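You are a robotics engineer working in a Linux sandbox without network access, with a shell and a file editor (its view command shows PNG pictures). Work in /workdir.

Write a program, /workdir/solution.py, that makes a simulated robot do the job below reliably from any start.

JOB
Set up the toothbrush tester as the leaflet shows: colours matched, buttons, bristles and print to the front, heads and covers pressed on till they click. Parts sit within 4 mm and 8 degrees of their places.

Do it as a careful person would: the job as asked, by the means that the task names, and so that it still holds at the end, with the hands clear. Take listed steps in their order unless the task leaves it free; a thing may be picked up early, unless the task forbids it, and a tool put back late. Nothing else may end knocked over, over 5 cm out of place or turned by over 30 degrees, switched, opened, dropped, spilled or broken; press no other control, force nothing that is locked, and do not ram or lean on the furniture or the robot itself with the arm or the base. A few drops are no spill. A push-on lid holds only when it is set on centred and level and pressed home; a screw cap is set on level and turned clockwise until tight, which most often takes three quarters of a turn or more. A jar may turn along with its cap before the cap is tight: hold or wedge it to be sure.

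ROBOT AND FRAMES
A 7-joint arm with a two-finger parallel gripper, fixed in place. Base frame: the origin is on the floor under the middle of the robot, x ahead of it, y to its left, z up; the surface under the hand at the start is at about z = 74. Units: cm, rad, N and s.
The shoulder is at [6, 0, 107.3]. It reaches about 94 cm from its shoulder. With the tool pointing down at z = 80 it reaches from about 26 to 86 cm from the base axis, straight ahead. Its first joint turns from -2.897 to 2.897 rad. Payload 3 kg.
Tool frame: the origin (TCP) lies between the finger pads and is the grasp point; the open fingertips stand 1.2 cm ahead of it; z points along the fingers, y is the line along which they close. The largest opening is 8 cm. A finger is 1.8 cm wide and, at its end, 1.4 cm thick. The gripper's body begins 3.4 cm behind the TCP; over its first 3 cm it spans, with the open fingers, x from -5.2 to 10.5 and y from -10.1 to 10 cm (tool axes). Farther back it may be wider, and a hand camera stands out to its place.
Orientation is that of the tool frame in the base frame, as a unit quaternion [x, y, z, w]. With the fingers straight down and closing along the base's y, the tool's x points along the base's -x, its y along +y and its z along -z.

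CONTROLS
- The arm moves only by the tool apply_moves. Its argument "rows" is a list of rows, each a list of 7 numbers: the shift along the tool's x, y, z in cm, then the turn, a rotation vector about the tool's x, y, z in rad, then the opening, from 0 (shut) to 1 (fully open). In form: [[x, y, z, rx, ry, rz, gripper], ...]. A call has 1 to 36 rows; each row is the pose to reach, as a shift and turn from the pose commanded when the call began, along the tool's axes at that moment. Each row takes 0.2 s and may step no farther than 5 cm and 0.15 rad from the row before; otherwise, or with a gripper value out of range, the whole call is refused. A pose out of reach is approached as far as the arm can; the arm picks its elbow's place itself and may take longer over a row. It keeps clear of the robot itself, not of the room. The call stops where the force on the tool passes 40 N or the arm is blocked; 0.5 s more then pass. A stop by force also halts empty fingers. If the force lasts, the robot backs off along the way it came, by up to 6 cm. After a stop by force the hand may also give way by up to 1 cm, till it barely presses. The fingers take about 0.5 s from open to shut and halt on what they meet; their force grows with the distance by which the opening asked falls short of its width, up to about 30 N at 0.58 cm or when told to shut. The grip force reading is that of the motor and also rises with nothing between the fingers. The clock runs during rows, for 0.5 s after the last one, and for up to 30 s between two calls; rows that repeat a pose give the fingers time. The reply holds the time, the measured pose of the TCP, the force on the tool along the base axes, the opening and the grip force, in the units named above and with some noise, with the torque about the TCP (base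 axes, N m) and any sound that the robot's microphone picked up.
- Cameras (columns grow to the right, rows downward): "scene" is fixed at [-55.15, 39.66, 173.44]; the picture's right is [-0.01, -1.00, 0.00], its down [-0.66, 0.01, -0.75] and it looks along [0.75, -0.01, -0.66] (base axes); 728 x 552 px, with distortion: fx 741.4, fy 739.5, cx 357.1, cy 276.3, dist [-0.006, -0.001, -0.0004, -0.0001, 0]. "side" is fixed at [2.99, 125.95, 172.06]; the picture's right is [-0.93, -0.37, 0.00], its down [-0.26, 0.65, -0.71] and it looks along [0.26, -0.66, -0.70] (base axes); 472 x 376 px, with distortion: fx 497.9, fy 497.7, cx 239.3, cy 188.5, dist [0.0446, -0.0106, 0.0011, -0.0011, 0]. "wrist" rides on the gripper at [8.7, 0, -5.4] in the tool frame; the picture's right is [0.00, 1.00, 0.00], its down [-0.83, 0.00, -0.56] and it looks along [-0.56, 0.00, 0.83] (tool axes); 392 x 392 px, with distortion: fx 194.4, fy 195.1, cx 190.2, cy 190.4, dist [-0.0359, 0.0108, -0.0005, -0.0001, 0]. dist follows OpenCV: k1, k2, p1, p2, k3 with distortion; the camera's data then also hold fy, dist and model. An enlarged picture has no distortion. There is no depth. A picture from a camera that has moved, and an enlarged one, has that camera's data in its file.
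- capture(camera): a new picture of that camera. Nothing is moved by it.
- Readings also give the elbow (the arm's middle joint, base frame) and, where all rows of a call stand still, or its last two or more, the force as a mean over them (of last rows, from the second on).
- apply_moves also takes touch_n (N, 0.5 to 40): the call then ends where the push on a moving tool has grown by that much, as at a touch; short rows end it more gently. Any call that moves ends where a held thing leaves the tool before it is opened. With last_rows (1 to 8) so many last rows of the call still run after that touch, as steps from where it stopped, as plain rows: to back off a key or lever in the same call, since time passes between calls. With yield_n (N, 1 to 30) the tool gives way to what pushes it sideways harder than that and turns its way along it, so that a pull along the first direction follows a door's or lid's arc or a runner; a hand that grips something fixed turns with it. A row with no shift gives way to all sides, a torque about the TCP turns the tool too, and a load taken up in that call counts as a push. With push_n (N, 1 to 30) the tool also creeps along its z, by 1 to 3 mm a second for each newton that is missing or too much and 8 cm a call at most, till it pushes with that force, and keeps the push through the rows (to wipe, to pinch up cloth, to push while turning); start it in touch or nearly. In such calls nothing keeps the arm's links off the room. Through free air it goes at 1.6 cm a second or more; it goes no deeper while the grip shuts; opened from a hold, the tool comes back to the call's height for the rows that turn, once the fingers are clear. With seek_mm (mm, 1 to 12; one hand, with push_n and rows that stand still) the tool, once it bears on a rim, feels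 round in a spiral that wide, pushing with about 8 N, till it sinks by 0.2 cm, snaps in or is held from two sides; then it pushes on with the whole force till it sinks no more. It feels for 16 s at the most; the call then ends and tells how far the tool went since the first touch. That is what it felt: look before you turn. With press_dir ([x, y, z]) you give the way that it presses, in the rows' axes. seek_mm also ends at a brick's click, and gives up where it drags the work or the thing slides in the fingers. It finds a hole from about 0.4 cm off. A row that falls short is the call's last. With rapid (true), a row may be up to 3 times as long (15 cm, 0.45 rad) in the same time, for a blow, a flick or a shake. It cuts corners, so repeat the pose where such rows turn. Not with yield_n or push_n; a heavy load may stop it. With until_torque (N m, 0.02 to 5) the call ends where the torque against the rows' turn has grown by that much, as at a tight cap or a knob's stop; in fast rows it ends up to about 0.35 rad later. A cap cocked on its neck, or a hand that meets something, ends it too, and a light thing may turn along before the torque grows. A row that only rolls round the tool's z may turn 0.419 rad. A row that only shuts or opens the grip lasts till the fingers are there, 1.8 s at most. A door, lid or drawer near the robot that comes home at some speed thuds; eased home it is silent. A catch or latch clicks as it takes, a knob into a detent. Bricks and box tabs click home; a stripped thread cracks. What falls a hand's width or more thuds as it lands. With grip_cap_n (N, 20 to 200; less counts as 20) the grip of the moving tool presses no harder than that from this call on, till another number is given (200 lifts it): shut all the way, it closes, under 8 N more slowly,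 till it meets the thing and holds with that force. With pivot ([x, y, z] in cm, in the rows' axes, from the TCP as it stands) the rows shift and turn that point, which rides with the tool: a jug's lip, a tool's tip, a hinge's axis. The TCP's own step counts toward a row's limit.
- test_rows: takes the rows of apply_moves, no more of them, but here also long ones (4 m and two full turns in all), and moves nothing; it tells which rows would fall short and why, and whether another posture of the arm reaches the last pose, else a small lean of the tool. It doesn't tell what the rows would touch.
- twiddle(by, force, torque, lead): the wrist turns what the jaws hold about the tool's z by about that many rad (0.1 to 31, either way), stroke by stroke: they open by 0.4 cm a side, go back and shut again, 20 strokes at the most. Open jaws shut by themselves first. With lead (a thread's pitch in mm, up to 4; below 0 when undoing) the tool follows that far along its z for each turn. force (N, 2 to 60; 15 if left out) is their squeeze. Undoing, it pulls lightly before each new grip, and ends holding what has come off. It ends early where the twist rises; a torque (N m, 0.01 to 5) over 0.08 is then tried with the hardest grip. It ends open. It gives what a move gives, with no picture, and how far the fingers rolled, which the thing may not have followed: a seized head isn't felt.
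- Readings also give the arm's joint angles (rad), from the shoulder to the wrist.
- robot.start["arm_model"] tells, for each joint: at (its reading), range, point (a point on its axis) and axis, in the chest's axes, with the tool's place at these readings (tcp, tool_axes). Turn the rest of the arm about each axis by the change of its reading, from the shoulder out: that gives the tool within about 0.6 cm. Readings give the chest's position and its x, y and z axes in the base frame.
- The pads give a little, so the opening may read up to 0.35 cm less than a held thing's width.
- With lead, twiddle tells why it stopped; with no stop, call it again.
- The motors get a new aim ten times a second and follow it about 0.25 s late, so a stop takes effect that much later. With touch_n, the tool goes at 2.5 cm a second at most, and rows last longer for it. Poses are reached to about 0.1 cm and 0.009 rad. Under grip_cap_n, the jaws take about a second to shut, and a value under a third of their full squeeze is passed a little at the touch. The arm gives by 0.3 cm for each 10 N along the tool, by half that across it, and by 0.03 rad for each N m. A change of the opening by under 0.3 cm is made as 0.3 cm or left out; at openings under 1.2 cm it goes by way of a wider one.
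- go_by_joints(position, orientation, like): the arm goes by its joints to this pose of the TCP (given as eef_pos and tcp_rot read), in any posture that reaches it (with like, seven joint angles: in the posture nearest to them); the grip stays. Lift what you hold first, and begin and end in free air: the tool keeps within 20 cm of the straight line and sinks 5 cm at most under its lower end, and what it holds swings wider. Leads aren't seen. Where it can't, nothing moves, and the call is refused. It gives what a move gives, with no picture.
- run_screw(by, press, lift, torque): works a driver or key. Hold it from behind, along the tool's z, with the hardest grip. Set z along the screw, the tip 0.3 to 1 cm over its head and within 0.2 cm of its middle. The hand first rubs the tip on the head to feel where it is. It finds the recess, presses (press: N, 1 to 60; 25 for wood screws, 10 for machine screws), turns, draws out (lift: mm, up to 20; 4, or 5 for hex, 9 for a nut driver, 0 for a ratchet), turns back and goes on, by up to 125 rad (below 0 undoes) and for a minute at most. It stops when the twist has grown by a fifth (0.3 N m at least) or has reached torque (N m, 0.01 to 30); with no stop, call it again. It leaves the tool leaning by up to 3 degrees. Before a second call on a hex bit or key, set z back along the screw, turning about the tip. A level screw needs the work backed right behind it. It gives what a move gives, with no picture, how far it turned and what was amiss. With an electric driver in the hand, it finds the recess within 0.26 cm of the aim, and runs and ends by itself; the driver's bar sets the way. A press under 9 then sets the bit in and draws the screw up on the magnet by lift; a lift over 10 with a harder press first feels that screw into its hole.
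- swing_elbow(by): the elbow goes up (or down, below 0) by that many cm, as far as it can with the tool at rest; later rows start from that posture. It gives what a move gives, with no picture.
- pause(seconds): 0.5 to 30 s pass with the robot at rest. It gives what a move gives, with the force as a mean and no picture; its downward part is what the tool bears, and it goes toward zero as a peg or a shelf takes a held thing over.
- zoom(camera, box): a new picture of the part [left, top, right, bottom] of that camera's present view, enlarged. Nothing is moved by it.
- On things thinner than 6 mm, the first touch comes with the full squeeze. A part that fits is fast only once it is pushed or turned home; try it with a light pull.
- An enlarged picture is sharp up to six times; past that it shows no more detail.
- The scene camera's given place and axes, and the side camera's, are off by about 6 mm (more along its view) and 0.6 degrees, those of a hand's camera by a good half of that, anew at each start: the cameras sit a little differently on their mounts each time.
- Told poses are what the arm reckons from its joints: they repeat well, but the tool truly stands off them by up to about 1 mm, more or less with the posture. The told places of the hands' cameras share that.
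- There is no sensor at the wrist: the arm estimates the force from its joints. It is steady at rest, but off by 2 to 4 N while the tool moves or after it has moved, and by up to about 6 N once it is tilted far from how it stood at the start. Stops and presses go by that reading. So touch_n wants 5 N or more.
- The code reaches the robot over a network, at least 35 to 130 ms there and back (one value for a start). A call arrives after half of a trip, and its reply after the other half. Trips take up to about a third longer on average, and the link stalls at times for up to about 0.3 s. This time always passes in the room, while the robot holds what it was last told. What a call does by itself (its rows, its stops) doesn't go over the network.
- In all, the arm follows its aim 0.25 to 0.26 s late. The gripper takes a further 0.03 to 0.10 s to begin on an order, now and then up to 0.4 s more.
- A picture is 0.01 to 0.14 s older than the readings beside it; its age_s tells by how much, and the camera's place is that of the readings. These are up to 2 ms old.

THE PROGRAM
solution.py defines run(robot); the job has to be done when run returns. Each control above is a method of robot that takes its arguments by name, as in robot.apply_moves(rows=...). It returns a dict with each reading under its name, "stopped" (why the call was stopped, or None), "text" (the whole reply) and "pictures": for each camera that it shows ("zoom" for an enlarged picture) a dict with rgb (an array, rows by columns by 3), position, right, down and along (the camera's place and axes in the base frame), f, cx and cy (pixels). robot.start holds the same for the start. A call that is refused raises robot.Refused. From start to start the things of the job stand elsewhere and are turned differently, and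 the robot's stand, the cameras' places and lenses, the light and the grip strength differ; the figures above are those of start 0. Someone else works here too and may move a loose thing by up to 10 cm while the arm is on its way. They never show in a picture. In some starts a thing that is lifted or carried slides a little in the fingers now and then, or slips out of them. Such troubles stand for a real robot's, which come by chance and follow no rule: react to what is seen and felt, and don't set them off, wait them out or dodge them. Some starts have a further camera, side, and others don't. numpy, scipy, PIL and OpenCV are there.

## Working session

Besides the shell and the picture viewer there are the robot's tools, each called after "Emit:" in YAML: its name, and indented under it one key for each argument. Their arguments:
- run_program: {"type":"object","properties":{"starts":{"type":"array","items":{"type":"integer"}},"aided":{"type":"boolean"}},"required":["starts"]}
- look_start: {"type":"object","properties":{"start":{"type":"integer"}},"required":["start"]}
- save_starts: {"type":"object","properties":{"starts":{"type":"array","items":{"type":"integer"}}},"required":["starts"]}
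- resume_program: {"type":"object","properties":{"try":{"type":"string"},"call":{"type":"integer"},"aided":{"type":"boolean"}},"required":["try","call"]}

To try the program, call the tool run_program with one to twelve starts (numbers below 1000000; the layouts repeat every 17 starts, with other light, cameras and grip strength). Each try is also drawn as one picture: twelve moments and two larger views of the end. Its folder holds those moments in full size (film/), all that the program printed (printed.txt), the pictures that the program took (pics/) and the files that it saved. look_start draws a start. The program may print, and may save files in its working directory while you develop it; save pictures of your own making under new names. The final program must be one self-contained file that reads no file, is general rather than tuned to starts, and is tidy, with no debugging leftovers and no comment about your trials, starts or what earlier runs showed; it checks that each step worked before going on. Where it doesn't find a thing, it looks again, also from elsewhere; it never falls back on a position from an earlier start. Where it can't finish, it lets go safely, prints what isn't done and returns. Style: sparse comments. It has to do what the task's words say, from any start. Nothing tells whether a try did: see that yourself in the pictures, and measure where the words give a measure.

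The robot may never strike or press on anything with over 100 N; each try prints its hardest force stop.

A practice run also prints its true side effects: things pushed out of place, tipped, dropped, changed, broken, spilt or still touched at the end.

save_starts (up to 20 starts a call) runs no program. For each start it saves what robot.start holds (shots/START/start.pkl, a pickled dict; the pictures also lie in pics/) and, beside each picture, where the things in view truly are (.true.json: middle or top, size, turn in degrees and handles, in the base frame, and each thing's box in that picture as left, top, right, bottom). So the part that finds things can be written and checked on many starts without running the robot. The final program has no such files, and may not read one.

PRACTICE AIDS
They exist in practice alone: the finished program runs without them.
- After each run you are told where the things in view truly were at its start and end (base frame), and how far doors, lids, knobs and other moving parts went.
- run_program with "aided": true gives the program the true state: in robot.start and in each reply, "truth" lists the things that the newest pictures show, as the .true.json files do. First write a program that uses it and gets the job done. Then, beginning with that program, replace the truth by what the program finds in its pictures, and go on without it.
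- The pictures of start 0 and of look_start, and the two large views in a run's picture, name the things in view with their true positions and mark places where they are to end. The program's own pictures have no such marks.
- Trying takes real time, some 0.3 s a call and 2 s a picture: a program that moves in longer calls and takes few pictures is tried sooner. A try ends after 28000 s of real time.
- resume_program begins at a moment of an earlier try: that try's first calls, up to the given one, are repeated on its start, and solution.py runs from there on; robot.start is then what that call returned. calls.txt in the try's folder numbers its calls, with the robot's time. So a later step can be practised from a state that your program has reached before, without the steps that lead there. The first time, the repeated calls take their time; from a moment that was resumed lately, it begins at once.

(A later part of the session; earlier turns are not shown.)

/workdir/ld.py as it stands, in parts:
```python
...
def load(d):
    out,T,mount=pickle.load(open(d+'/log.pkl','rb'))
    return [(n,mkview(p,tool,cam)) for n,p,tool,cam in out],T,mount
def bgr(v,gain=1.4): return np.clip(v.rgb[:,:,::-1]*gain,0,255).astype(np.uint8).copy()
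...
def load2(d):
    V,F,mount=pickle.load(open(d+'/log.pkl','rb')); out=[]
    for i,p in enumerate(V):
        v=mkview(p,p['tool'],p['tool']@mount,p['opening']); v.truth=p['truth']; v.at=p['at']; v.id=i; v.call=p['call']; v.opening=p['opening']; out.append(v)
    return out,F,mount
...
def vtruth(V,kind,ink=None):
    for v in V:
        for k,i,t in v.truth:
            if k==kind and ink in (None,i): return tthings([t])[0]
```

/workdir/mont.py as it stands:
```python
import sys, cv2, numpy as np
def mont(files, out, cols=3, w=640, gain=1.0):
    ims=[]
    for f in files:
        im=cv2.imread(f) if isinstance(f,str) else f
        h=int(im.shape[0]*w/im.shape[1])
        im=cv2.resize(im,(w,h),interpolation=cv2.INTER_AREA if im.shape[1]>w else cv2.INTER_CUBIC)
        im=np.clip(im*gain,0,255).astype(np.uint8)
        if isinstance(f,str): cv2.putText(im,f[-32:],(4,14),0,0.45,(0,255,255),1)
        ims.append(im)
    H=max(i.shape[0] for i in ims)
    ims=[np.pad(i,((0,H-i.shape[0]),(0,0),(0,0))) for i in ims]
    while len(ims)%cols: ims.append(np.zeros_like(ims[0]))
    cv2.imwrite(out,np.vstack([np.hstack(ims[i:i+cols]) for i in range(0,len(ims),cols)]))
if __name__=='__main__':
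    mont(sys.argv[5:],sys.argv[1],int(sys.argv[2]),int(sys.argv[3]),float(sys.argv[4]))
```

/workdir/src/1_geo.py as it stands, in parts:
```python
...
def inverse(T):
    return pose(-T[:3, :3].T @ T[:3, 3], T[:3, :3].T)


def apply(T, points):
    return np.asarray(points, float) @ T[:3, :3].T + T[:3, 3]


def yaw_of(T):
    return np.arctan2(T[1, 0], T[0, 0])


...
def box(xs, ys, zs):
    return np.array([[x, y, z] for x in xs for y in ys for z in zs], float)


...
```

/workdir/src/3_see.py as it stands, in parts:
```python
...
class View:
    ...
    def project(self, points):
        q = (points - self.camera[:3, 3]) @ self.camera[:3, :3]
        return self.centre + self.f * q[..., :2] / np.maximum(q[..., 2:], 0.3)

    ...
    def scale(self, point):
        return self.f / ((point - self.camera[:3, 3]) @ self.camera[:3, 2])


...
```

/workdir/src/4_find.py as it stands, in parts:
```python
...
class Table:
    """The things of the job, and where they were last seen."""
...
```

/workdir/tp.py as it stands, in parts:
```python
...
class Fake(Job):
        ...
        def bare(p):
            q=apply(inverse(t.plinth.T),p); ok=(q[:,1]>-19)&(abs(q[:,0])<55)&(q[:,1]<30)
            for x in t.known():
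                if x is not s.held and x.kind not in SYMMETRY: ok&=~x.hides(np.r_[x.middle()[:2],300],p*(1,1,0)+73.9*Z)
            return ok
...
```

```bash
cd /workdir; cp -r src src_old4; cat > t.py <<'E'
from ld import *
L=pickle.load(open('layouts.pkl','rb'))
np.set_printoptions(precision=0,suppress=True,linewidth=220)
for n in range(17):
    P=[x[2] for x in L[n] if x[0]=='plinth'][0]; I=inverse(P)
    s=f"{n} robot{apply(I,(0,0,0))[:2]} "
    for k in ('cover','cradle','handle holder','head holder','poster holder','leaflet'):
        s+=k[:6]+''.join(str(apply(I,x[2][:3,3])[:2]) for x in L[n] if x[0]==k)+' '
    print(s)
E
python t.py; cat x5.py; ls runs | tail -20
```

```text
0 robot[ -0. -57.] cover[ 28. -14.][38. -6.][ 15. -19.] cradle[-37.   9.][ -1. -17.][-18. -19.] handle[-26.  -7.] head h[27. -7.] poster[27. 14.] leafle[ 6. 25.] 
1 robot[  5. -62.] cover[ 25. -14.][ 27. -19.][ 18. -17.] cradle[ -4. -15.][  6. -16.][-45.  -4.] handle[-28.   8.] head h[23. -6.] poster[22. 13.] leafle[-3. 23.] 
2 robot[ -5. -52.] cover[ 26. -17.][25. -2.][ 17. -20.] cradle[  1. -15.][-22. -13.][-26.  13.] handle[-28.  -6.] head h[26. -8.] poster[32. 12.] leafle[-10.  22.] 
3 robot[  5. -52.] cover[ 26. -15.][ 34. -17.][ 21. -11.] cradle[-27.  11.][-12. -17.][-0. 13.] handle[-31.  -1.] head h[28. -3.] poster[26. 10.] leafle[-10.  19.] 
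4 robot[  5. -56.] cover[ 14. -20.][ 29. -12.][ 19. -19.] cradle[-32. -14.][  5. -13.][-49.  -2.] handle[-29.  -5.] head h[27. -4.] poster[34. 11.] leafle[13. 22.] 
5 robot[ -0. -66.] cover[ 14. -10.][ 31. -14.][ 17. -14.] cradle[-11. -16.][-6. 16.][-22. -12.] handle[-28.   3.] head h[27. -6.] poster[34.  9.] leafle[ 4. 23.] 
6 robot[  5. -61.] cover[16. -7.][ 28. -14.][ 14. -20.] cradle[-33. -13.][-14. -18.][  8. -16.] handle[-31.   8.] head h[29. -4.] poster[31.  7.] leafle[-8. 22.] 
7 robot[  5. -61.] cover[ 21. -18.][39. -1.][ 18. -10.] cradle[-19.  -8.][-8. 12.][ -1. -18.] handle[-28.  10.] head h[25. -2.] poster[32. 10.] leafle[-5. 23.] 
8 robot[  5. -62.] cover[ 20. -19.][ 29. -20.][ 19. -13.] cradle[ -3. -13.][-37.  -9.][-31.  21.] handle[-26.   2.] head h[24. -5.] poster[31.  7.] leafle[-1. 21.] 
9 robot[ -0. -51.] cover[ 13. -13.][23. -7.][  7. -18.] cradle[-43. -12.][-15. -15.][-25.  15.] handle[-26.  -3.] head h[27.  2.] poster[22. 16.] leafle[-8. 24.] 
10 robot[ 10. -62.] cover[18. -9.][ 33. -12.][ 17. -14.] cradle[-26. -10.][-42. -14.][ -9. -14.] handle[-29.   2.] head h[25. -2.] poster[26. 10.] leafle[-9. 24.] 
11 robot[ -0. -57.] cover[ 27. -11.][ 34. -13.][17. -2.] cradle[-41.  -8.][  8. -13.][-30.  -4.] handle[-27.  11.] head h[30.  0.] poster[30. 14.] leafle[ 2. 24.] 
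12 robot[ -5. -56.] cover[ 29. -15.][ 20. -17.][16. -4.] cradle[-42.  -8.][-18. -11.][  3. -17.] handle[-24.  -2.] head h[30. -4.] poster[33.  7.] leafle[-12.  20.] 
13 robot[-10. -67.] cover[ 20. -20.][ 34. -19.][ 13. -10.] cradle[-36. -14.][-43.  -7.][-8. 12.] handle[-26.   8.] head h[24. -3.] poster[29. 10.] leafle[-1. 24.] 
14 robot[-10. -52.] cover[ 27. -15.][38. -5.][  9. -18.] cradle[-29. -16.][-3. 13.][-12.  15.] handle[-25.   1.] head h[26. -6.] poster[26.  7.] leafle[12. 24.] 
15 robot[ -0. -66.] cover[ 24. -16.][37. -4.][ 20. -19.] cradle[-28. -11.][-22.  10.][-16. -14.] handle[-27.   1.] head h[26. -4.] poster[32.  6.] leafle[ 3. 21.] 
16 robot[ -5. -67.] cover[ 16. -11.][ 30. -14.][  8. -18.] cradle[-30. -11.][-1. 11.][ -3. -15.] handle[-25.  -0.] head h[29. -5.] poster[26. 13.] leafle[ 8. 23.] 


def experiment(robot):
    j=Job(robot); a=j.arm
    def rep(tag,r=None):
        m=a.solve(a.at); print(tag,'q',a.joints,'model',m,'dev %.1f'%norm(a.limbs(a.joints)[0]-a.limbs(m)[0])[:4].max(), 'elbow z %.1f / %.1f'%(a.chain(a.joints)[1][3,2],a.chain(m)[1][3,2]),a.at[:3,3], (r or {}).get('time_s'),(r or {}).get('stopped'),(r or {}).get('elbow'))
    def sw(by=30):
        try:
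            r=robot.swing_elbow(by=by); a.read(r); rep('swung',r); print('   ',r['text'][:150].replace('\n',' | '))
        except robot.Refused as e: print('refused',e)
    rep('start')
    a.through([pose((52,22,108),down(-1.64))]); rep('over')
    a.through([pose((52,22,90),down(-1.64))]); rep('low')
    a.through([pose((52,22,108),down(-1.64))]); rep('over')
    sw(); sw()
    a.through([pose((52,22,90),down(-1.64))]); rep('low')
    sw()
    a.through([pose((52,22,108),down(-1.64))]); rep('over')
    a.through([pose((16,60,108),down(-2.4))]); rep('left')
    a.through([pose((62,5,108),down(-2.4))]); rep('right')
    sw()
    a.through([pose((62,5,88),down(-2.4))]); rep('low')
    a.through([pose((62,5,108),down(-2.4))]); rep('right')
    a.through([pose((40,30,115),down(-2.4,-0.4))]); rep('near')
    sw(); sw(0.5)
    try:
        r=robot.go_by_joints(position=a.at[:3,3].tolist(),orientation=Rotation.from_matrix(a.at[:3,:3]).as_quat().tolist(),like=a.solve(a.at).tolist()); a.read(r); rep('joints',r)
    except robot.Refused as e: print('refused',e)
019_start8
020_start12
021_start11
021_start12
021_start13
021_start16
021_start2
021_start3
022_start170
022_start171
022_start174
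022_start175
022_start176
022_start177
022_start178
022_start179
022_start180
022_start183
022_start184
022_start185
```

```bash
cd /workdir; for s in 170 171 175 185; do echo == $s; grep -n -B6 -A8 "slipped" runs/022_start$s/out.txt | cut -c1-190 | head -50; done
```

```text
== 170
27-MOUNT cradle call 143 t 254.5
28-   [144] {} z 84.85 F [-1.4, 0.8, -1.3] op 0.0 in row 8: the held thing left the tool 
29-  !! fell short 144 [-10.17  -5.42  -2.12] [ 0.27  0.05 -1.12] q [ 0.96  0.09 -0.03  2.61 -0.07  0.64 -0.22] model [ 0.91  0.3   0.    2.32 -0.45  0.6  -1.07] -3.491]
30-chest position: [0.01, -0.01, 107.31]
31-chest axes: [[1.0, 0.0, 0.0], [0.0, 1.0, 0.0], [0.0, 0.0, 1.0]]
32-stopped in row 8: the held thing left the tool; the commanded pose is now the measured one
33:the cradle slipped out
34-SURVEY call 144
35-  stock  share 1.00 v46
36-TAKE cradle call 162 t 282.8
37-  examined err [-0.05 -0.04 -0.07] yaw 0.5 tilt 0.5/0 up [ 0.01 -0.01  1.  ] share 1.00 v49
38-  sight cradle True err [-0.09 -0.01 -0.07] yaw 0.5 tilt 0.5/0 share 0.99 v50
39-  grasp [ 0.   -0.    2.52] yaw -90 lean 0.24 opening 3.89 share 1.00 v50
40-  held True op 3.89 slip [ 0.01 -0.01 -0.04] [-0.13 -0.17  0.02] err [-0.13 -0.07 -0.03] yaw 0.4 tilt 0.3/0 share 0.90 v51
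41-MOUNT cradle call 179 t 321.4
--
143-  CONFIRMED black head err [-0.1   0.05 -0.05] yaw 0.6 tilt 0.7/0 share 0.97 v108
144-TAKE teal cover call 361 t 586.6
145-  sight teal cover True err [-0.11  0.11  0.05] yaw 0.5 tilt 0.0/0 share 0.97 v109
146-  sight teal cover True err [-0.1   0.11  0.05] yaw 0.5 tilt 0.0/0 share 0.96 v110
147-   [371] {} z 80.47 F [-0.4, -0.1, -2.1] op 0.0 in row 7: the held thing left the tool 
148-  grasp [-0.    0.02  1.94] yaw -90 lean 0.25 opening 0.0 share 0.97 v110
149:the teal cover slipped out
150-SURVEY call 371
151-  stock pink cover err [-0.6   0.58  0.05] yaw -30.4 tilt 0.0/0 share 0.98 v115
152-TAKE teal cover call 391 t 640.0
153-  examined err [-0.11  0.07  0.05] yaw -27.9 tilt 89.8/90 up [-0.01  1.    0.  ] share 0.94 v118
154-  sight teal cover True err [-0.1   0.06  0.05] yaw -27.9 tilt 89.8/90 share 1.00 v119
155-  grasp [0.   0.79 1.43] yaw 90 lean 0.82 opening 1.86 share 1.00 v119
156-  held True op 1.86 slip [-0.01 -0.02  0.04] [-0.19  0.07  0.13] err [-0.08  0.01 -0.07] yaw 5.2 tilt 89.9/90 share 0.99 v120
157-MOUNT teal cover call 409 t 676.5
158-   [410] {} z 99.61 F [-1.5, 0.6, -1.0] op 0.0 in row 7: the held thing left the tool thud
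159-  !! fell short 410 [ 27.65 -23.4   19.68] [ 0.02 -1.53  0.6 ] q [-0.04 -0.25 -0.02  2.63  1.    0.91  1.04] model [ 0.96  0.52  0.    1.42  0.14  2.02 -2.97] t position: [0.01, -0.01, 1
160-chest axes: [[1.0, 0.0, 0.0], [0.0, 1.0, 0.0], [0.0, 0.0, 1.0]]
161-heard: thud
162-stopped in row 7: the held thing left the tool; the commanded pose is now the measured one
163:the teal cover slipped out
164-SURVEY call 410
165-   !! teal head cover [45.7, -26.6, 8.5] -59.0 -> [112.4, 4.2, 1.6] -155.0 tilt 155
166-   [411] {} z 102.61 F [0.9, 0.7, -0.5] op 0.0  thud, thud
167-  stock teal cover None; pink cover err [-0.45  0.48  0.05] yaw -28.7 tilt 0.0/0 share 0.97 v125
168-  stock teal cover None share 0.99 v131
169-TAKE teal cover call 447 t 741.5
170-the teal cover was not found
171-SURVEY call 447
== 171
157-MOUNT black cover call 320 t 513.3
158-   [321] {} z 104.5 F [1.1, -0.6, 0.5] op 0.0 in row 11: the held thing left the tool thud, thud
159-  !! fell short 321 [-11.63 -12.67   2.66] [ 0.35 -0.02  1.38] q [ 0.45 -0.32  0.05  2.48  0.29  1.04 -1.87] model [ 0.81 -0.05  0.    2.28 -0.01  0.66  0.03] 0.0, -0.01, 107.29]
160-chest axes: [[1.0, 0.0, -0.0001], [0.0, 1.0, 0.0], [0.0001, 0.0, 1.0]]
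161-heard: thud, thud
162-stopped in row 11: the held thing left the tool; the commanded pose is now the measured one
163:the black cover slipped out
164-SURVEY call 321
165-   !! black head cover [18.9, 37.3, 75.8] 19.0 -> [21.7, 34.4, 1.5] -125.0 tilt 101
166-   [322] {} z 107.57 F [-0.1, 1.0, 0.5] op 0.0  thud
167-   !! black head cover [21.7, 34.4, 1.5] -125.0 -> [20.8, 35.7, 0.9] 139.0 tilt 90
168-  stock black cover None share 1.00 v101
169-  stock black cover None share 1.00 v105
170-TAKE black cover call 351 t 564.2
171-the black cover was not found
== 175
165-MOUNT teal cover call 277 t 421.7
166-   [278] {} z 104.2 F [-0.8, 0.0, -1.4] op 0.0 in row 13: the held thing left the tool thud
167-  !! fell short 278 [-8.1  12.15 -0.17] [-0.   -0.    0.21] q [ 0.58  0.05  0.18  2.08 -0.02  1.02 -0.23] model [0.98 0.24 0.   1.82 0.   1.08 0.2 ] st position: [-0.0, 0.0, 107.31]
168-chest axes: [[1.0, 0.0, 0.0], [0.0, 1.0, 0.0], [0.0, 0.0, 1.0]]
169-heard: thud
170-stopped in row 13: the held thing left the tool; the commanded pose is now the measured one
171:the teal cover slipped out
172-SURVEY call 278
173-   !! teal head cover [45.6, 37.0, 75.6] 7.0 -> [45.0, 38.1, 74.9] 23.0 tilt 90
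174-  stock  share 1.00 v90
175-TAKE teal cover call 296 t 449.5
176-  examined err [-0.01  0.    0.09] yaw 0.4 tilt 90.2/90 up [-0.  1. -0.] share 0.81 v93
177-FREE teal cover call 304 t 465.4
178-DRAG teal cover call 304 t 465.4
179-   [309] {'touch_n': 6} z 77.96 F [0.3, 0.9, -1.2] op 0.0 in row 5: TOUCH 
== 185
60-MOUNT pink handle call 131 t 217.9
61-   [132] {} z 96.35 F [-0.9, 0.9, -1.7] op 0.0 in row 11: the held thing left the tool thud
62-  !! fell short 132 [ 1.45 -1.88 -0.13] [ 0.   -0.    0.01] q [ 0.96 -0.03 -0.07  2.4   0.01  0.76  0.08] model [ 0.85 -0.07  0.    2.46  0.01  0.76  0.06] ion: [-0.0, -0.01, 107.3]
63-chest axes: [[1.0, 0.0, 0.0], [0.0, 1.0, -0.0001], [0.0, 0.0001, 1.0]]
64-heard: thud
65-stopped in row 11: the held thing left the tool; the commanded pose is now the measured one
66:the pink handle slipped out
67-SURVEY call 132
68-   !! pink toothbrush handle [43.1, 32.0, 77.0] -172.0 -> [30.7, 7.7, 1.4] -90.0 tilt 90
69-   [133] {} z 99.41 F [-1.2, 1.8, -1.2] op 0.0  thud
70-  stock pink handle None; pink cover err [-0.61 -0.08  0.05] yaw 29.7 tilt 0.0/0 share 0.99 v48
71-  stock pink handle None share 0.94 v52
72-TAKE pink handle call 159 t 263.6
73-the pink handle was not found
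74-SURVEY call 159
--
180-MOUNT black cover call 558 t 942.4
181-   [559] {} z 93.62 F [-0.5, 1.0, 0.0] op 0.0 in row 5: the held thing left the tool thud
182-  !! fell short 559 [-15.35 -10.42 -14.96] [-0.29  0.01  1.12] q [ 0.42 -0.02  0.07  2.47 -0.36  0.74 -1.16] model [ 0.73  0.35  0.    1.62 -0.01  1.41 -0.03] tion: [-0.0, -0.02, 107.3]
183-chest axes: [[1.0, 0.0, 0.0001], [0.0, 1.0, 0.0], [-0.0001, 0.0, 1.0]]
184-heard: thud
185-stopped in row 5: the held thing left the tool; the commanded pose is now the measured one
186:the black cover slipped out
187-SURVEY call 559
188-   !! black head cover [45.8, 18.4, 75.4] 146.0 -> [44.8, 18.3, 74.9] 120.0 tilt 90
189-  stock pink handle err [27.9  20.84 80.6 ] yaw -136.0 tilt 0.0/90; pink head err [ 11.19 -11.42  -0.05] yaw -3.0 tilt 0.0/0; pink cover None; black cover err [0.75 0.24 0.05] yaw -15.0 
190-  stock pink handle err [27.75 21.14 80.6 ] yaw -136.0 tilt 0.0/90; pink head err [ 11.49 -11.57  -0.05] yaw -3.0 tilt 0.0/0; pink cover err [ 0.75 -0.26 -0.05] yaw -30.0 tilt 90.0/0 sha
191-TAKE black cover call 587 t 992.2
192-the black cover is not where it seemed to be
193-SURVEY call 597
194-  stock pink handle err [27.9  20.84 80.6 ] yaw -136.0 tilt 0.0/90; pink head err [ 11.34 -11.42  -0.05] yaw -3.0 tilt 0.0/0; pink cover None; black cover None share 1.00 v195
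--
205-MOUNT black cover call 665 t 1128.5
206-   [666] {} z 104.76 F [-2.2, 0.2, -0.4] op 0.0 in row 29: the held thing left the tool thud
207-  !! fell short 666 [-9.22  6.81 -0.51] [ 0.24 -0.26  1.48] q [ 0.25 -0.09  0.4   2.23 -0.08  0.97  0.01] model [ 0.86  0.22  0.    1.86 -0.47  1.14  1.89] t position: [-0.0, -0.02, 107.
208-chest axes: [[1.0, 0.0, 0.0], [0.0, 1.0, 0.0], [0.0, 0.0, 1.0]]
209-heard: thud
210-stopped in row 29: the held thing left the tool; the commanded pose is now the measured one
211:the black cover slipped out
212-SURVEY call 666
213-   !! black head cover [50.4, 22.2, 75.7] -57.0 -> [48.5, 17.7, 74.9] -131.0 tilt 90
214-  stock pink handle err [27.9  20.84 80.6 ] yaw -136.0 tilt 0.0/90; pink head err [ 11.04 -11.27  -0.05] yaw -3.0 tilt 0.0/0; pink cover None share 0.99 v217
215-  stock pink handle err [27.75 21.14 80.6 ] yaw -136.0 tilt 0.0/90; pink head err [ 11.34 -11.42  -0.05] yaw -3.0 tilt 0.0/0; pink cover err [ 0.75 -0.26  0.05] yaw -45.0 tilt 0.0/0 shar
216-TAKE black cover call 695 t 1181.3
217-  examined err [-0.03 -0.04  0.04] yaw -0.5 tilt 90.2/90 up [-0.02  1.   -0.  ] share 0.91 v224
218-  sight black cover True err [-0.05 -0.01  0.04] yaw -0.4 tilt 90.2/90 share 0.86 v225
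219-  grasp [0.   0.83 1.44] yaw 90 lean 0.98 opening 1.86 share 0.91 v225
```

```bash
cd /workdir; cat > t.py <<'E'
from ld import *
import sys
ims=[]
for d in sorted(glob.glob('runs/022_*')):
    V,F,m=load2(d); t=Table(); wide=[v for v in V if v.f<200][:6]; t.views=wide
    P=vtruth(V,'plinth').T
    g=box(np.arange(-70,70.1,1),np.arange(-40,50.1,1),(0,)); w=apply(P,g); b=t.bare(w).reshape(141,91)
    print(d,[ -40+np.argmax(b[70+u]) for u in (-30,-10,0,10,30)])
    ims.append(cv2.resize((b.T[::-1]*255).astype(np.uint8),None,fx=2,fy=2,interpolation=0))
cv2.imwrite('v/bare.png',np.vstack([np.hstack(ims[i:i+4]) for i in (0,4,8)]))
E
python t.py
```

```text
runs/022_start170 [np.int64(-24), np.int64(-23), np.int64(-23), np.int64(-23), np.int64(-23)]
runs/022_start171 [np.int64(-23), np.int64(-23), np.int64(-23), np.int64(-23), np.int64(-23)]
runs/022_start174 [np.int64(-23), np.int64(-23), np.int64(-23), np.int64(-23), np.int64(-23)]
runs/022_start175 [np.int64(-23), np.int64(-28), np.int64(-34), np.int64(-40), np.int64(-40)]
runs/022_start176 [np.int64(-23), np.int64(-23), np.int64(-23), np.int64(-23), np.int64(-23)]Traceback (most recent call last):
  File "/workdir/t.py", line 6, in <module>
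    P=vtruth(V,'plinth').T
      ^^^^^^^^^^^^^^^^^^^^
AttributeError: 'NoneType' object has no attribute 'T'
```

View /workdir/v/bare.png

```text
The path /workdir/v/bare.png does not exist. Please provide a valid path.
```

```bash
cd /workdir; sed -i "s/^for d in sorted(glob.glob('runs\/022_\*')):/for d in sorted(glob.glob('runs\/022_*')+glob.glob('runs\/021_start11')):\n    if '177' in d: continue/" t.py; python t.py
```

```text
runs/021_start11 [np.int64(-23), np.int64(-23), np.int64(-23), np.int64(-23), np.int64(-23)]
runs/022_start170 [np.int64(-24), np.int64(-23), np.int64(-23), np.int64(-23), np.int64(-23)]
runs/022_start171 [np.int64(-23), np.int64(-23), np.int64(-23), np.int64(-23), np.int64(-23)]
runs/022_start174 [np.int64(-23), np.int64(-23), np.int64(-23), np.int64(-23), np.int64(-23)]
runs/022_start175 [np.int64(-23), np.int64(-28), np.int64(-34), np.int64(-40), np.int64(-40)]
runs/022_start176 [np.int64(-23), np.int64(-23), np.int64(-23), np.int64(-23), np.int64(-23)]
runs/022_start178 [np.int64(-23), np.int64(-23), np.int64(-23), np.int64(-23), np.int64(-23)]
runs/022_start179 [np.int64(-23), np.int64(-23), np.int64(-23), np.int64(-23), np.int64(-23)]
runs/022_start180 [np.int64(-37), np.int64(-24), np.int64(-31), np.int64(-23), np.int64(-23)]
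runs/022_start183 [np.int64(-23), np.int64(-23), np.int64(-23), np.int64(-23), np.int64(-23)]
runs/022_start184 [np.int64(-23), np.int64(-23), np.int64(-23), np.int64(-23), np.int64(-23)]
runs/022_start185 [np.int64(-23), np.int64(-23), np.int64(-24), np.int64(-24), np.int64(-24)]
```

View /workdir/v/bare.png

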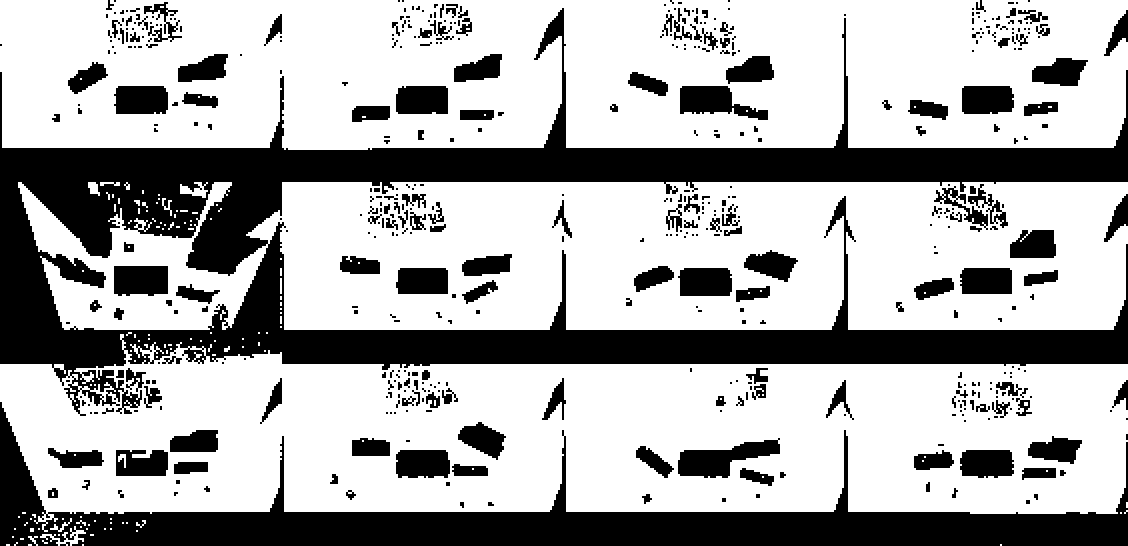

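```bash
cd /workdir; cut -c1-250 runs/022_start177/out.txt | head -40; echo ======; grep -n -B6 -A3 "did not get round" runs/022_start179/out.txt | cut -c1-200; echo =====; head -12 runs/022_start170/out.txt | cut -c1-200; echo ====; tail -22 runs/022_start183/out.txt | cut -c1-200
```

```text
Traceback (most recent call last):
  File "solution.py", line 1778, in w
    try: step(*a)
         ~~~~^^^^
  File "solution.py", line 1300, in prepare
    self.find_plinth()
    ~~~~~~~~~~~~~~~~^^
  File "solution.py", line 1266, in find_plinth
    if self.view_from(middle, bearing + np.pi, 1.35, 46):
       ~~~~~~~~~~~~~~^^^^^^^^^^^^^^^^^^^^^^^^^^^^^^^^^^^
  File "solution.py", line 1247, in view_from
    return self.planner.clearance(station, 8, surfaces, self.held and (self.held, self.grip)) > 2 and self.go(station)
                                                                                                      ~~~~~~~^^^^^^^^^
  File "solution.py", line 1201, in go
    arrived = arm.through(stations) and arm.raise_elbow() and (np.allclose(stations[-1], goal) or arm.through([goal]))
                                        ~~~~~~~~~~~~~~~^^
  File "solution.py", line 820, in raise_elbow
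    return all(self.by_joints(self.aim, start + (goal - start) * (k + 1) / count) for k in range(count))
  File "solution.py", line 820, in <genexpr>
    return all(self.by_joints(self.aim, start + (goal - start) * (k + 1) / count) for k in range(count))
               ~~~~~~~~~~~~~~^^^^^^^^^^^^^^^^^^^^^^^^^^^^^^^^^^^^^^^^^^^^^^^^^^^^
  File "solution.py", line 809, in by_joints
    stopped = self.read(self.robot.go_by_joints(position=T[:3, 3].tolist(), like=like.tolist(),
                        ~~~~~~~~~~~~~~~~~~~~~~~^^^^^^^^^^^^^^^^^^^^^^^^^^^^^^^^^^^^^^^^^^^^^^^^
  File "solution.py", line 1709, in g
    r=f(**k); S['n']+=1; S['t']=r.get('time_s',S['t']); S['text']=r.get('text','') if name=='apply_moves' else S.get('text','')
Refused: it found no way there; nothing moved
it found no way there; nothing moved
Traceback (most recent call last):
  File "solution.py", line 1778, in w
    try: step(*a)
         ~~~~^^^^
  File "solution.py", line 1300, in prepare
======
1-  calibrate 0.22 [-0.64  0.12  0.17] [ 0.31 -0.05  0.17] err [ 0.05 -0.04  0.13] yaw 0.1 tilt 0.0/0 
2-  stock pink cover err [0.5  0.34 0.05] yaw 19.0 tilt 0.0/0 share 1.00 v5
3-TAKE cradle call 41 t 68.7
4-  sight cradle True err [ 0.12 -0.04  0.  ] yaw 0.3 tilt 0.0/0 share 1.00 v12
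5:the fingers did not get round the cradle
6-SURVEY call 50
7-  stock pink cover err [0.65 0.57 0.05] yaw -24.8 tilt 0.0/0 share 1.00 v17
8-TAKE cradle call 67 t 115.4
=====
  calibrate 0.35 [-0.05  0.21 -0.07] [ 0.08  0.13 -0.21] err [-2.65  2.54  0.02] yaw 0.2 tilt 0.0/0 
the labels could not be read
  calibrate 0.24 [-0.04  0.17 -0.09] [ 0.03  0.2  -0.2 ] err [-0.07 -0.01  0.02] yaw 0.2 tilt 0.0/0 
  stock  share 1.00 v17
TAKE cradle call 78 t 129.8
  sight cradle False err [-5.07  1.64 -0.  ] yaw -1.1 tilt 0.0/0 share 0.03 v24
the cradle is not where it seemed to be
SURVEY call 92
  stock  share 1.00 v32
TAKE cradle call 110 t 194.4
  sight cradle True err [-0.09 -0.01 -0.  ] yaw 0.2 tilt 0.0/0 share 1.00 v33
  grasp [0.   0.04 2.24] yaw 90 lean 0.01 opening 3.92 share 1.00 v33
====
  sight plinth True err [-0.05 -0.07  0.12] yaw -0.1 tilt 0.0/0 share 0.84 v115
   [375] {'touch_n': 7} z 88.21 F [0.6, 2.3, 3.0] op 0.3 in row 10: TOUCH 
  UNSEATED card err [-0.26  0.27 -1.06] yaw -0.5 tilt 0.5/2 share 0.51 v118
TAKE card call 385 t 650.7
  examined err [ 0.02  0.11 -0.03] yaw 0.0 tilt 2.2/2 up [ 0.   -0.04  1.  ] share 0.96 v121
  sight card True err [-0.07  0.14 -0.03] yaw -0.2 tilt 2.2/2 share 0.98 v122
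  grasp [ 8.99  0.   12.99] yaw 0 lean 0.97 opening 0.3 share 0.98 v122
  held False op 0.3 slip [-0.05  0.06 -0.09] [ 0.03 -0.   -0.02] err [-0.09  0.06  0.08] yaw -0.3 tilt 2.3/2 share 0.81 v123
SET_DOWN card call 403 t 688.0
  held False op 0.3 slip [-0.05  0.06 -0.09] [-0.1  -0.    0.01] err [-0.09  0.04  0.11] yaw -0.1 tilt 0.0/0 share 0.88 v124
   [409] {'touch_n': 7} z 86.94 F [0.9, 1.4, 0.8] op 0.3 in row 15: TOUCH 
REGRIP card call 409 t 705.2
  held False op 0.3 slip [-0.03  0.06 -0.04] [-0.03 -0.    0.1 ] err [ 0.01 -0.02  0.  ] yaw -0.0 tilt 0.3/0 share 0.85 v125
MOUNT_CARD card call 414 t 712.5
  held True op 0.3 slip [-0.03  0.08 -0.03] [0.01 0.   0.03] err [-0.01 -0.03  0.1 ] yaw -0.1 tilt 7.5/7 share 0.93 v126
  sight plinth True err [-0.07 -0.07  0.12] yaw -0.2 tilt 0.0/0 share 0.98 v127
  held True op 0.3 slip [-0.03  0.08 -0.03] [ 0.09 -0.   -0.04] err [ 0.03 -0.01  0.06] yaw -0.1 tilt 7.5/7 share 0.92 v128
  sight plinth True err [-0.05 -0.01  0.13] yaw -0.1 tilt 0.0/0 share 0.98 v129
   [428] {'touch_n': 7} z 88.15 F [3.1, -0.2, 1.8] op 0.3 in row 11: TOUCH 
  CONFIRMED card err [-0.06  0.06  0.03] yaw 0.1 tilt 2.2/2 share 0.98 v132
the tester is set up
END calls 440 t 764.6 done 13
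```

```bash
cd /workdir; ls runs/022_start179; sed -n 40,52p runs/022_start179/calls.txt | cut -c1-260; python - <<'E'
import pickle
for x in pickle.load(open('/workdir/runs/022_start179/q.pkl','rb')):
    if 40<x[0]<53: print(x)
for x in pickle.load(open('/workdir/runs/022_start177/q.pkl','rb'))[:8]: print(x)
E
cat runs/022_start177/calls.txt | head | cut -c1-300; sed -n 8,14p runs/022_start179/out.txt | cut -c1-200
```

```text
calls.txt
film
film.png
log.pkl
out.txt
pics
printed.txt
q.pkl
solution.py
40 68.7 s apply_moves
41 68.8 s zoom
42 77.7 s apply_moves
43 78.8 s go_by_joints
44 80.6 s apply_moves
45 80.7 s zoom
46 81.9 s apply_moves
47 85.1 s apply_moves
48 87.0 s apply_moves
49 88.6 s apply_moves
50 90.5 s apply_moves
51 91.7 s apply_moves
52 95.9 s apply_moves
(42, [-0.654, 0.606, 0.229, 1.484, -0.077, 1.311, 0.257], [64.73, -29.28, 95.26], [0.329, 0.936, 0.041, -0.117])
(43, [-0.466, 0.595, -0.014, 1.478, 0.059, 1.311, 0.176], [64.83, -29.31, 95.34], [0.33, 0.936, 0.042, -0.116])
(44, [-0.461, 0.775, -0.017, 1.524, 0.07, 1.087, 0.162], [64.8, -29.31, 82.56], [0.33, 0.936, 0.041, -0.117])
(46, [-0.463, 0.787, -0.014, 1.515, 0.063, 1.084, 0.145], [64.92, -29.41, 82.08], [0.319, 0.94, 0.04, -0.117])
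(47, [-0.461, 0.89, -0.014, 1.491, 0.066, 1.007, 0.14], [64.88, -29.33, 76.49], [0.319, 0.94, 0.04, -0.117])
(48, [-0.464, 0.894, -0.012, 1.482, 0.07, 1.018, 0.136], [64.9, -29.31, 76.51], [0.318, 0.939, 0.043, -0.12])
(49, [-0.464, 0.894, -0.012, 1.482, 0.07, 1.018, 0.136], [64.9, -29.31, 76.51], [0.318, 0.939, 0.043, -0.12])
(50, [-0.461, 0.78, -0.017, 1.513, 0.07, 1.098, 0.141], [64.87, -29.28, 82.49], [0.318, 0.939, 0.043, -0.12])
(51, [-0.459, 0.731, -0.019, 1.518, 0.068, 1.143, 0.143], [64.84, -29.26, 85.47], [0.318, 0.939, 0.043, -0.12])
(52, [-0.456, -0.197, -0.056, 2.112, -0.009, 1.227, -0.047], [49.21, -24.46, 114.0], [0.228, 0.974, 0.002, 0.0])
(2, [1.114, -0.564, 0.442, 2.388, 0.241, 1.279, 1.424], [3.23, 39.74, 114.0], [0.0, 1.0, 0.0, 0.0])
(3, [1.258, 0.051, 0.499, 1.798, 0.002, 1.518, 0.119], [-3.6, 52.06, 114.0], [0.726, -0.678, 0.081, 0.075])
(4, [1.58, 0.045, 0.168, 1.799, 0.016, 1.518, 0.108], [-3.59, 52.06, 114.01], [0.726, -0.679, 0.081, 0.076])
(5, [1.574, 0.052, 0.175, 1.847, 0.016, 1.463, 0.108], [-3.62, 52.07, 111.78], [0.726, -0.679, 0.081, 0.076])
(7, [1.518, 0.209, 0.836, 1.724, -0.119, 1.494, 0.18], [-30.8, 42.2, 111.79], [0.887, -0.45, 0.097, 0.05])
(8, [1.47, 0.213, 0.897, 1.674, -0.127, 1.55, 0.19], [-30.77, 42.2, 114.02], [0.886, -0.45, 0.097, 0.05])
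(9, [1.11, 0.056, 0.651, 1.798, -0.007, 1.518, 0.127], [-3.62, 52.04, 114.0], [0.726, -0.678, 0.081, 0.075])
(10, [1.326, 0.049, 0.429, 1.798, 0.003, 1.518, 0.117], [-3.63, 52.04, 114.02], [0.727, -0.678, 0.081, 0.075])
1 0.1 s capture
2 1.9 s apply_moves
3 6.7 s apply_moves
4 8.2 s go_by_joints
5 9.2 s apply_moves
6 9.4 s zoom
7 13.4 s apply_moves
8 14.5 s apply_moves
9 17.7 s apply_moves
10 19.0 s go_by_joints
TAKE cradle call 67 t 115.4
  sight cradle True err [0.12 0.01 0.  ] yaw -0.2 tilt 0.0/0 share 1.00 v18
  grasp [ 0.   -0.02  2.56] yaw -90 lean 0.00 opening 3.93 share 1.00 v18
  held True op 3.93 slip [ 0.01  0.02 -0.04] [-0.02 -0.06 -0.07] err [0.07 0.03 0.04] yaw -0.3 tilt 0.1/0 share 1.00 v19
MOUNT cradle call 76 t 138.8
  held True op 3.93 slip [ 0.02  0.02 -0.05] [ 0.01 -0.12 -0.12] err [ 0.08 -0.04  0.08] yaw 0.2 tilt 0.2/0 share 0.93 v20
  sight plinth True err [ 0.07 -0.07  0.14] yaw 0.0 tilt 0.0/0 share 0.91 v21
```

```bash
cd /workdir; cat > t.py <<'E'
from ld import *
V,F,m=load2('runs/022_start179')
for i in (12,17,18): print(i,[t['centre'] for k,_,t in V[i].truth if k=='cradle'])
V,F,m=load2('runs/022_start170')
for f in F[:6]: print(f['kind'],f['views'],f['T0'][:3,3],f['T'][:3,3],np.degrees(yaw_of(f['T'])),f['share'])
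print([(v.id,t['centre']) for v in V[:14] for k,_,t in v.truth if k=='plinth'])
cv2.imwrite('v/a.png',np.hstack([bgr(V[i],1.2) for i in (0,1,2)]))
E
python t.py
```

```text
12 [[58.2, 2.1, 75.6], [36.6, -14.7, 75.6], [64.8, -29.3, 75.6]]
17 [[58.2, 2.1, 75.6], [36.6, -14.7, 75.6], [70.9, -25.7, 75.6]]
18 [[58.2, 2.1, 75.6], [36.6, -14.7, 75.6], [70.9, -25.7, 75.6]]
plinth [0] [37.011 40.    74.   ] [37.347 42.24  74.   ] -46.086160583054564 0.5833333333333334
leaflet [1, 2, 3, 4, 5] [63.492 53.871 74.   ] [62.073 53.831 74.   ] -37.401543621226 0.948905109489051
plinth [12] [37.011 40.    74.   ] [38.904 40.89  74.   ] -44.472679485571895 0.5902777777777778
leaflet [13, 14, 15, 16, 17] [62.837 54.666 74.   ] [61.823 54.146 74.   ] -37.28278879496688 0.9466192170818505
leaflet [13, 14, 15, 16, 17] [61.823 54.146 74.   ] [61.85  54.178 74.   ] -37.30170543446867 0.9359430604982206
card [13, 14, 15, 16, 17] [68.331 30.995 74.4  ] [68.456 30.776 74.4  ] -38.38219245283277 0.576271186440678
[(2, [39.9, 40.0, 75.5]), (4, [39.9, 40.0, 75.5]), (5, [39.9, 40.0, 75.5]), (6, [39.9, 40.0, 75.5]), (7, [39.9, 40.0, 75.5]), (8, [39.9, 40.0, 75.5]), (9, [39.9, 40.0, 75.5]), (10, [39.9, 40.0, 75.5]), (11, [39.9, 40.0, 75.5])]
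```

View /workdir/v/a.png

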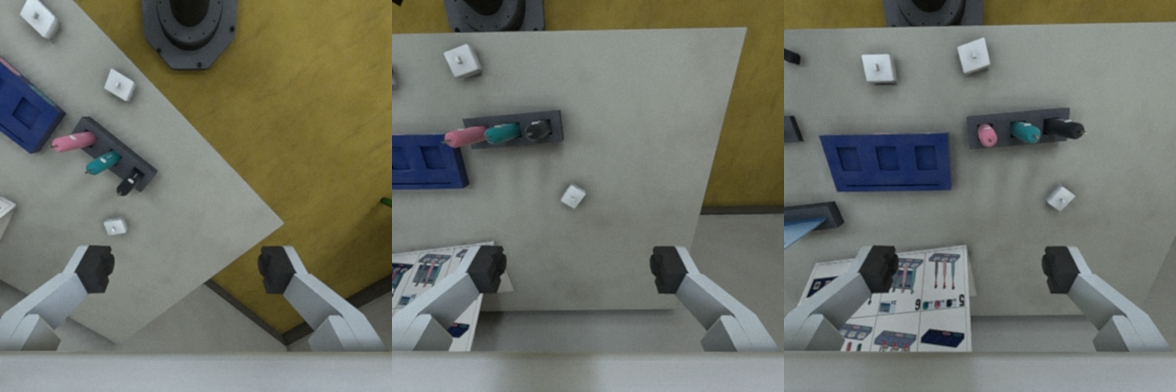

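```bash
cd /workdir; sed -n 186,216p runs/022_start185/out.txt | cut -c1-330; cat > t.py <<'E'
from ld import *
V,F,m=load2('runs/022_start185')
ids=[v.id for v in V if 559<v.call<664]; print([(v.id,v.call,round(v.f)) for v in V if v.id in ids])
print([t for k,i,t in V[ids[2]].truth if (k,i)==('cover','black')])
ims=[]
for i in ids:
    v=V[i]; im=bgr(v,1.2); p=v.project(np.array([44.8,18.3,74.9])); cv2.circle(im,tuple(p.astype(int)),int(2.2*v.scale(np.array([44.8,18.3,74.9]))),(0,255,255),1); cv2.putText(im,str(i),(3,14),0,.5,(0,255,0)); ims.append(im)
cv2.imwrite('v/a.png',np.vstack([np.hstack(ims[i:i+4]) for i in (0,4,8)]) if len(ims)>11 else np.hstack(ims))
E
python t.py
```

```text
the black cover slipped out
SURVEY call 559
   !! black head cover [45.8, 18.4, 75.4] 146.0 -> [44.8, 18.3, 74.9] 120.0 tilt 90
  stock pink handle err [27.9  20.84 80.6 ] yaw -136.0 tilt 0.0/90; pink head err [ 11.19 -11.42  -0.05] yaw -3.0 tilt 0.0/0; pink cover None; black cover err [0.75 0.24 0.05] yaw -15.0 tilt 90.0/90 share 1.00 v183
  stock pink handle err [27.75 21.14 80.6 ] yaw -136.0 tilt 0.0/90; pink head err [ 11.49 -11.57  -0.05] yaw -3.0 tilt 0.0/0; pink cover err [ 0.75 -0.26 -0.05] yaw -30.0 tilt 90.0/0 share 0.96 v187
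TAKE black cover call 587 t 992.2
the black cover is not where it seemed to be
SURVEY call 597
  stock pink handle err [27.9  20.84 80.6 ] yaw -136.0 tilt 0.0/90; pink head err [ 11.34 -11.42  -0.05] yaw -3.0 tilt 0.0/0; pink cover None; black cover None share 1.00 v195
  stock pink handle err [27.75 20.91 80.6 ] yaw -136.0 tilt 0.0/90; pink head err [ -3.6  -28.3   -0.05] yaw -3.0 tilt 0.0/0; black cover None share 0.95 v199
TAKE black cover call 625 t 1060.0
the black cover was not found
SURVEY call 625
  stock pink handle err [27.9  20.84 80.6 ] yaw -136.0 tilt 0.0/90; pink head err [ 11.34 -11.65  -0.05] yaw -3.0 tilt 0.0/0; pink cover None; black cover None share 0.99 v204
  stock pink handle err [27.75 21.14 80.6 ] yaw -136.0 tilt 0.0/90; pink head err [ 11.34 -11.42  -0.05] yaw -3.0 tilt 0.0/0; pink cover err [ 0.75 -0.26 -0.05] yaw -30.0 tilt 90.0/0 share 0.96 v208
TAKE black cover call 653 t 1105.0
  sight black cover True err [-0.16 -0.02  0.15] yaw 12.7 tilt 0.0/90 share 0.55 v209
  grasp [0.06 0.   1.9 ] yaw 0 lean 0.26 opening 2.05 share 0.55 v209
  held True op 2.05 slip [-1.27 -0.03  0.84] [ 0.28  9.84 -0.11] err [-0.76  0.79 -0.38] yaw -0.4 tilt 9.8/90 share 0.68 v212
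MOUNT black cover call 665 t 1128.5
   [666] {} z 104.76 F [-2.2, 0.2, -0.4] op 0.0 in row 29: the held thing left the tool thud
  !! fell short 666 [-9.22  6.81 -0.51] [ 0.24 -0.26  1.48] q [ 0.25 -0.09  0.4   2.23 -0.08  0.97  0.01] model [ 0.86  0.22  0.    1.86 -0.47  1.14  1.89] t position: [-0.0, -0.02, 107.3]
chest axes: [[1.0, 0.0, 0.0], [0.0, 1.0, 0.0], [0.0, 0.0, 1.0]]
heard: thud
stopped in row 29: the held thing left the tool; the commanded pose is now the measured one
the black cover slipped out
SURVEY call 666
   !! black head cover [50.4, 22.2, 75.7] -57.0 -> [48.5, 17.7, 74.9] -131.0 tilt 90
  stock pink handle err [27.9  20.84 80.6 ] yaw -136.0 tilt 0.0/90; pink head err [ 11.04 -11.27  -0.05] yaw -3.0 tilt 0.0/0; pink cover None share 0.99 v217
  stock pink handle err [27.75 21.14 80.6 ] yaw -136.0 tilt 0.0/90; pink head err [ 11.34 -11.42  -0.05] yaw -3.0 tilt 0.0/0; pink cover err [ 0.75 -0.26  0.05] yaw -45.0 tilt 0.0/0 share 0.95 v221
TAKE black cover call 695 t 1181.3
[(179, 566, 189), (180, 569, 189), (181, 571, 189), (182, 575, 189), (183, 577, 189), (184, 580, 189), (185, 582, 189), (186, 585, 189), (187, 587, 189), (188, 591, 749), (189, 594, 720), (190, 597, 713), (191, 604, 189), (192, 607, 189), (193, 609, 189), (194, 613, 189), (195, 615, 189), (196, 618, 189), (197, 620, 189), (198, 623, 189), (199, 625, 189), (200, 632, 189), (201, 635, 189), (202, 637, 189), (203, 641, 189), (204, 643, 189), (205, 646, 189), (206, 648, 189), (207, 651, 189), (208, 653, 189), (209, 658, 1152), (210, 663, 817)]
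[{'name': 'black head cover', 'centre': [44.8, 18.3, 74.9], 'size': [1.9, 1.9, 2.1], 'yaw': 120.0, 'tilt': 90, 'foot_top_z': [74.0, 75.9]}]
```

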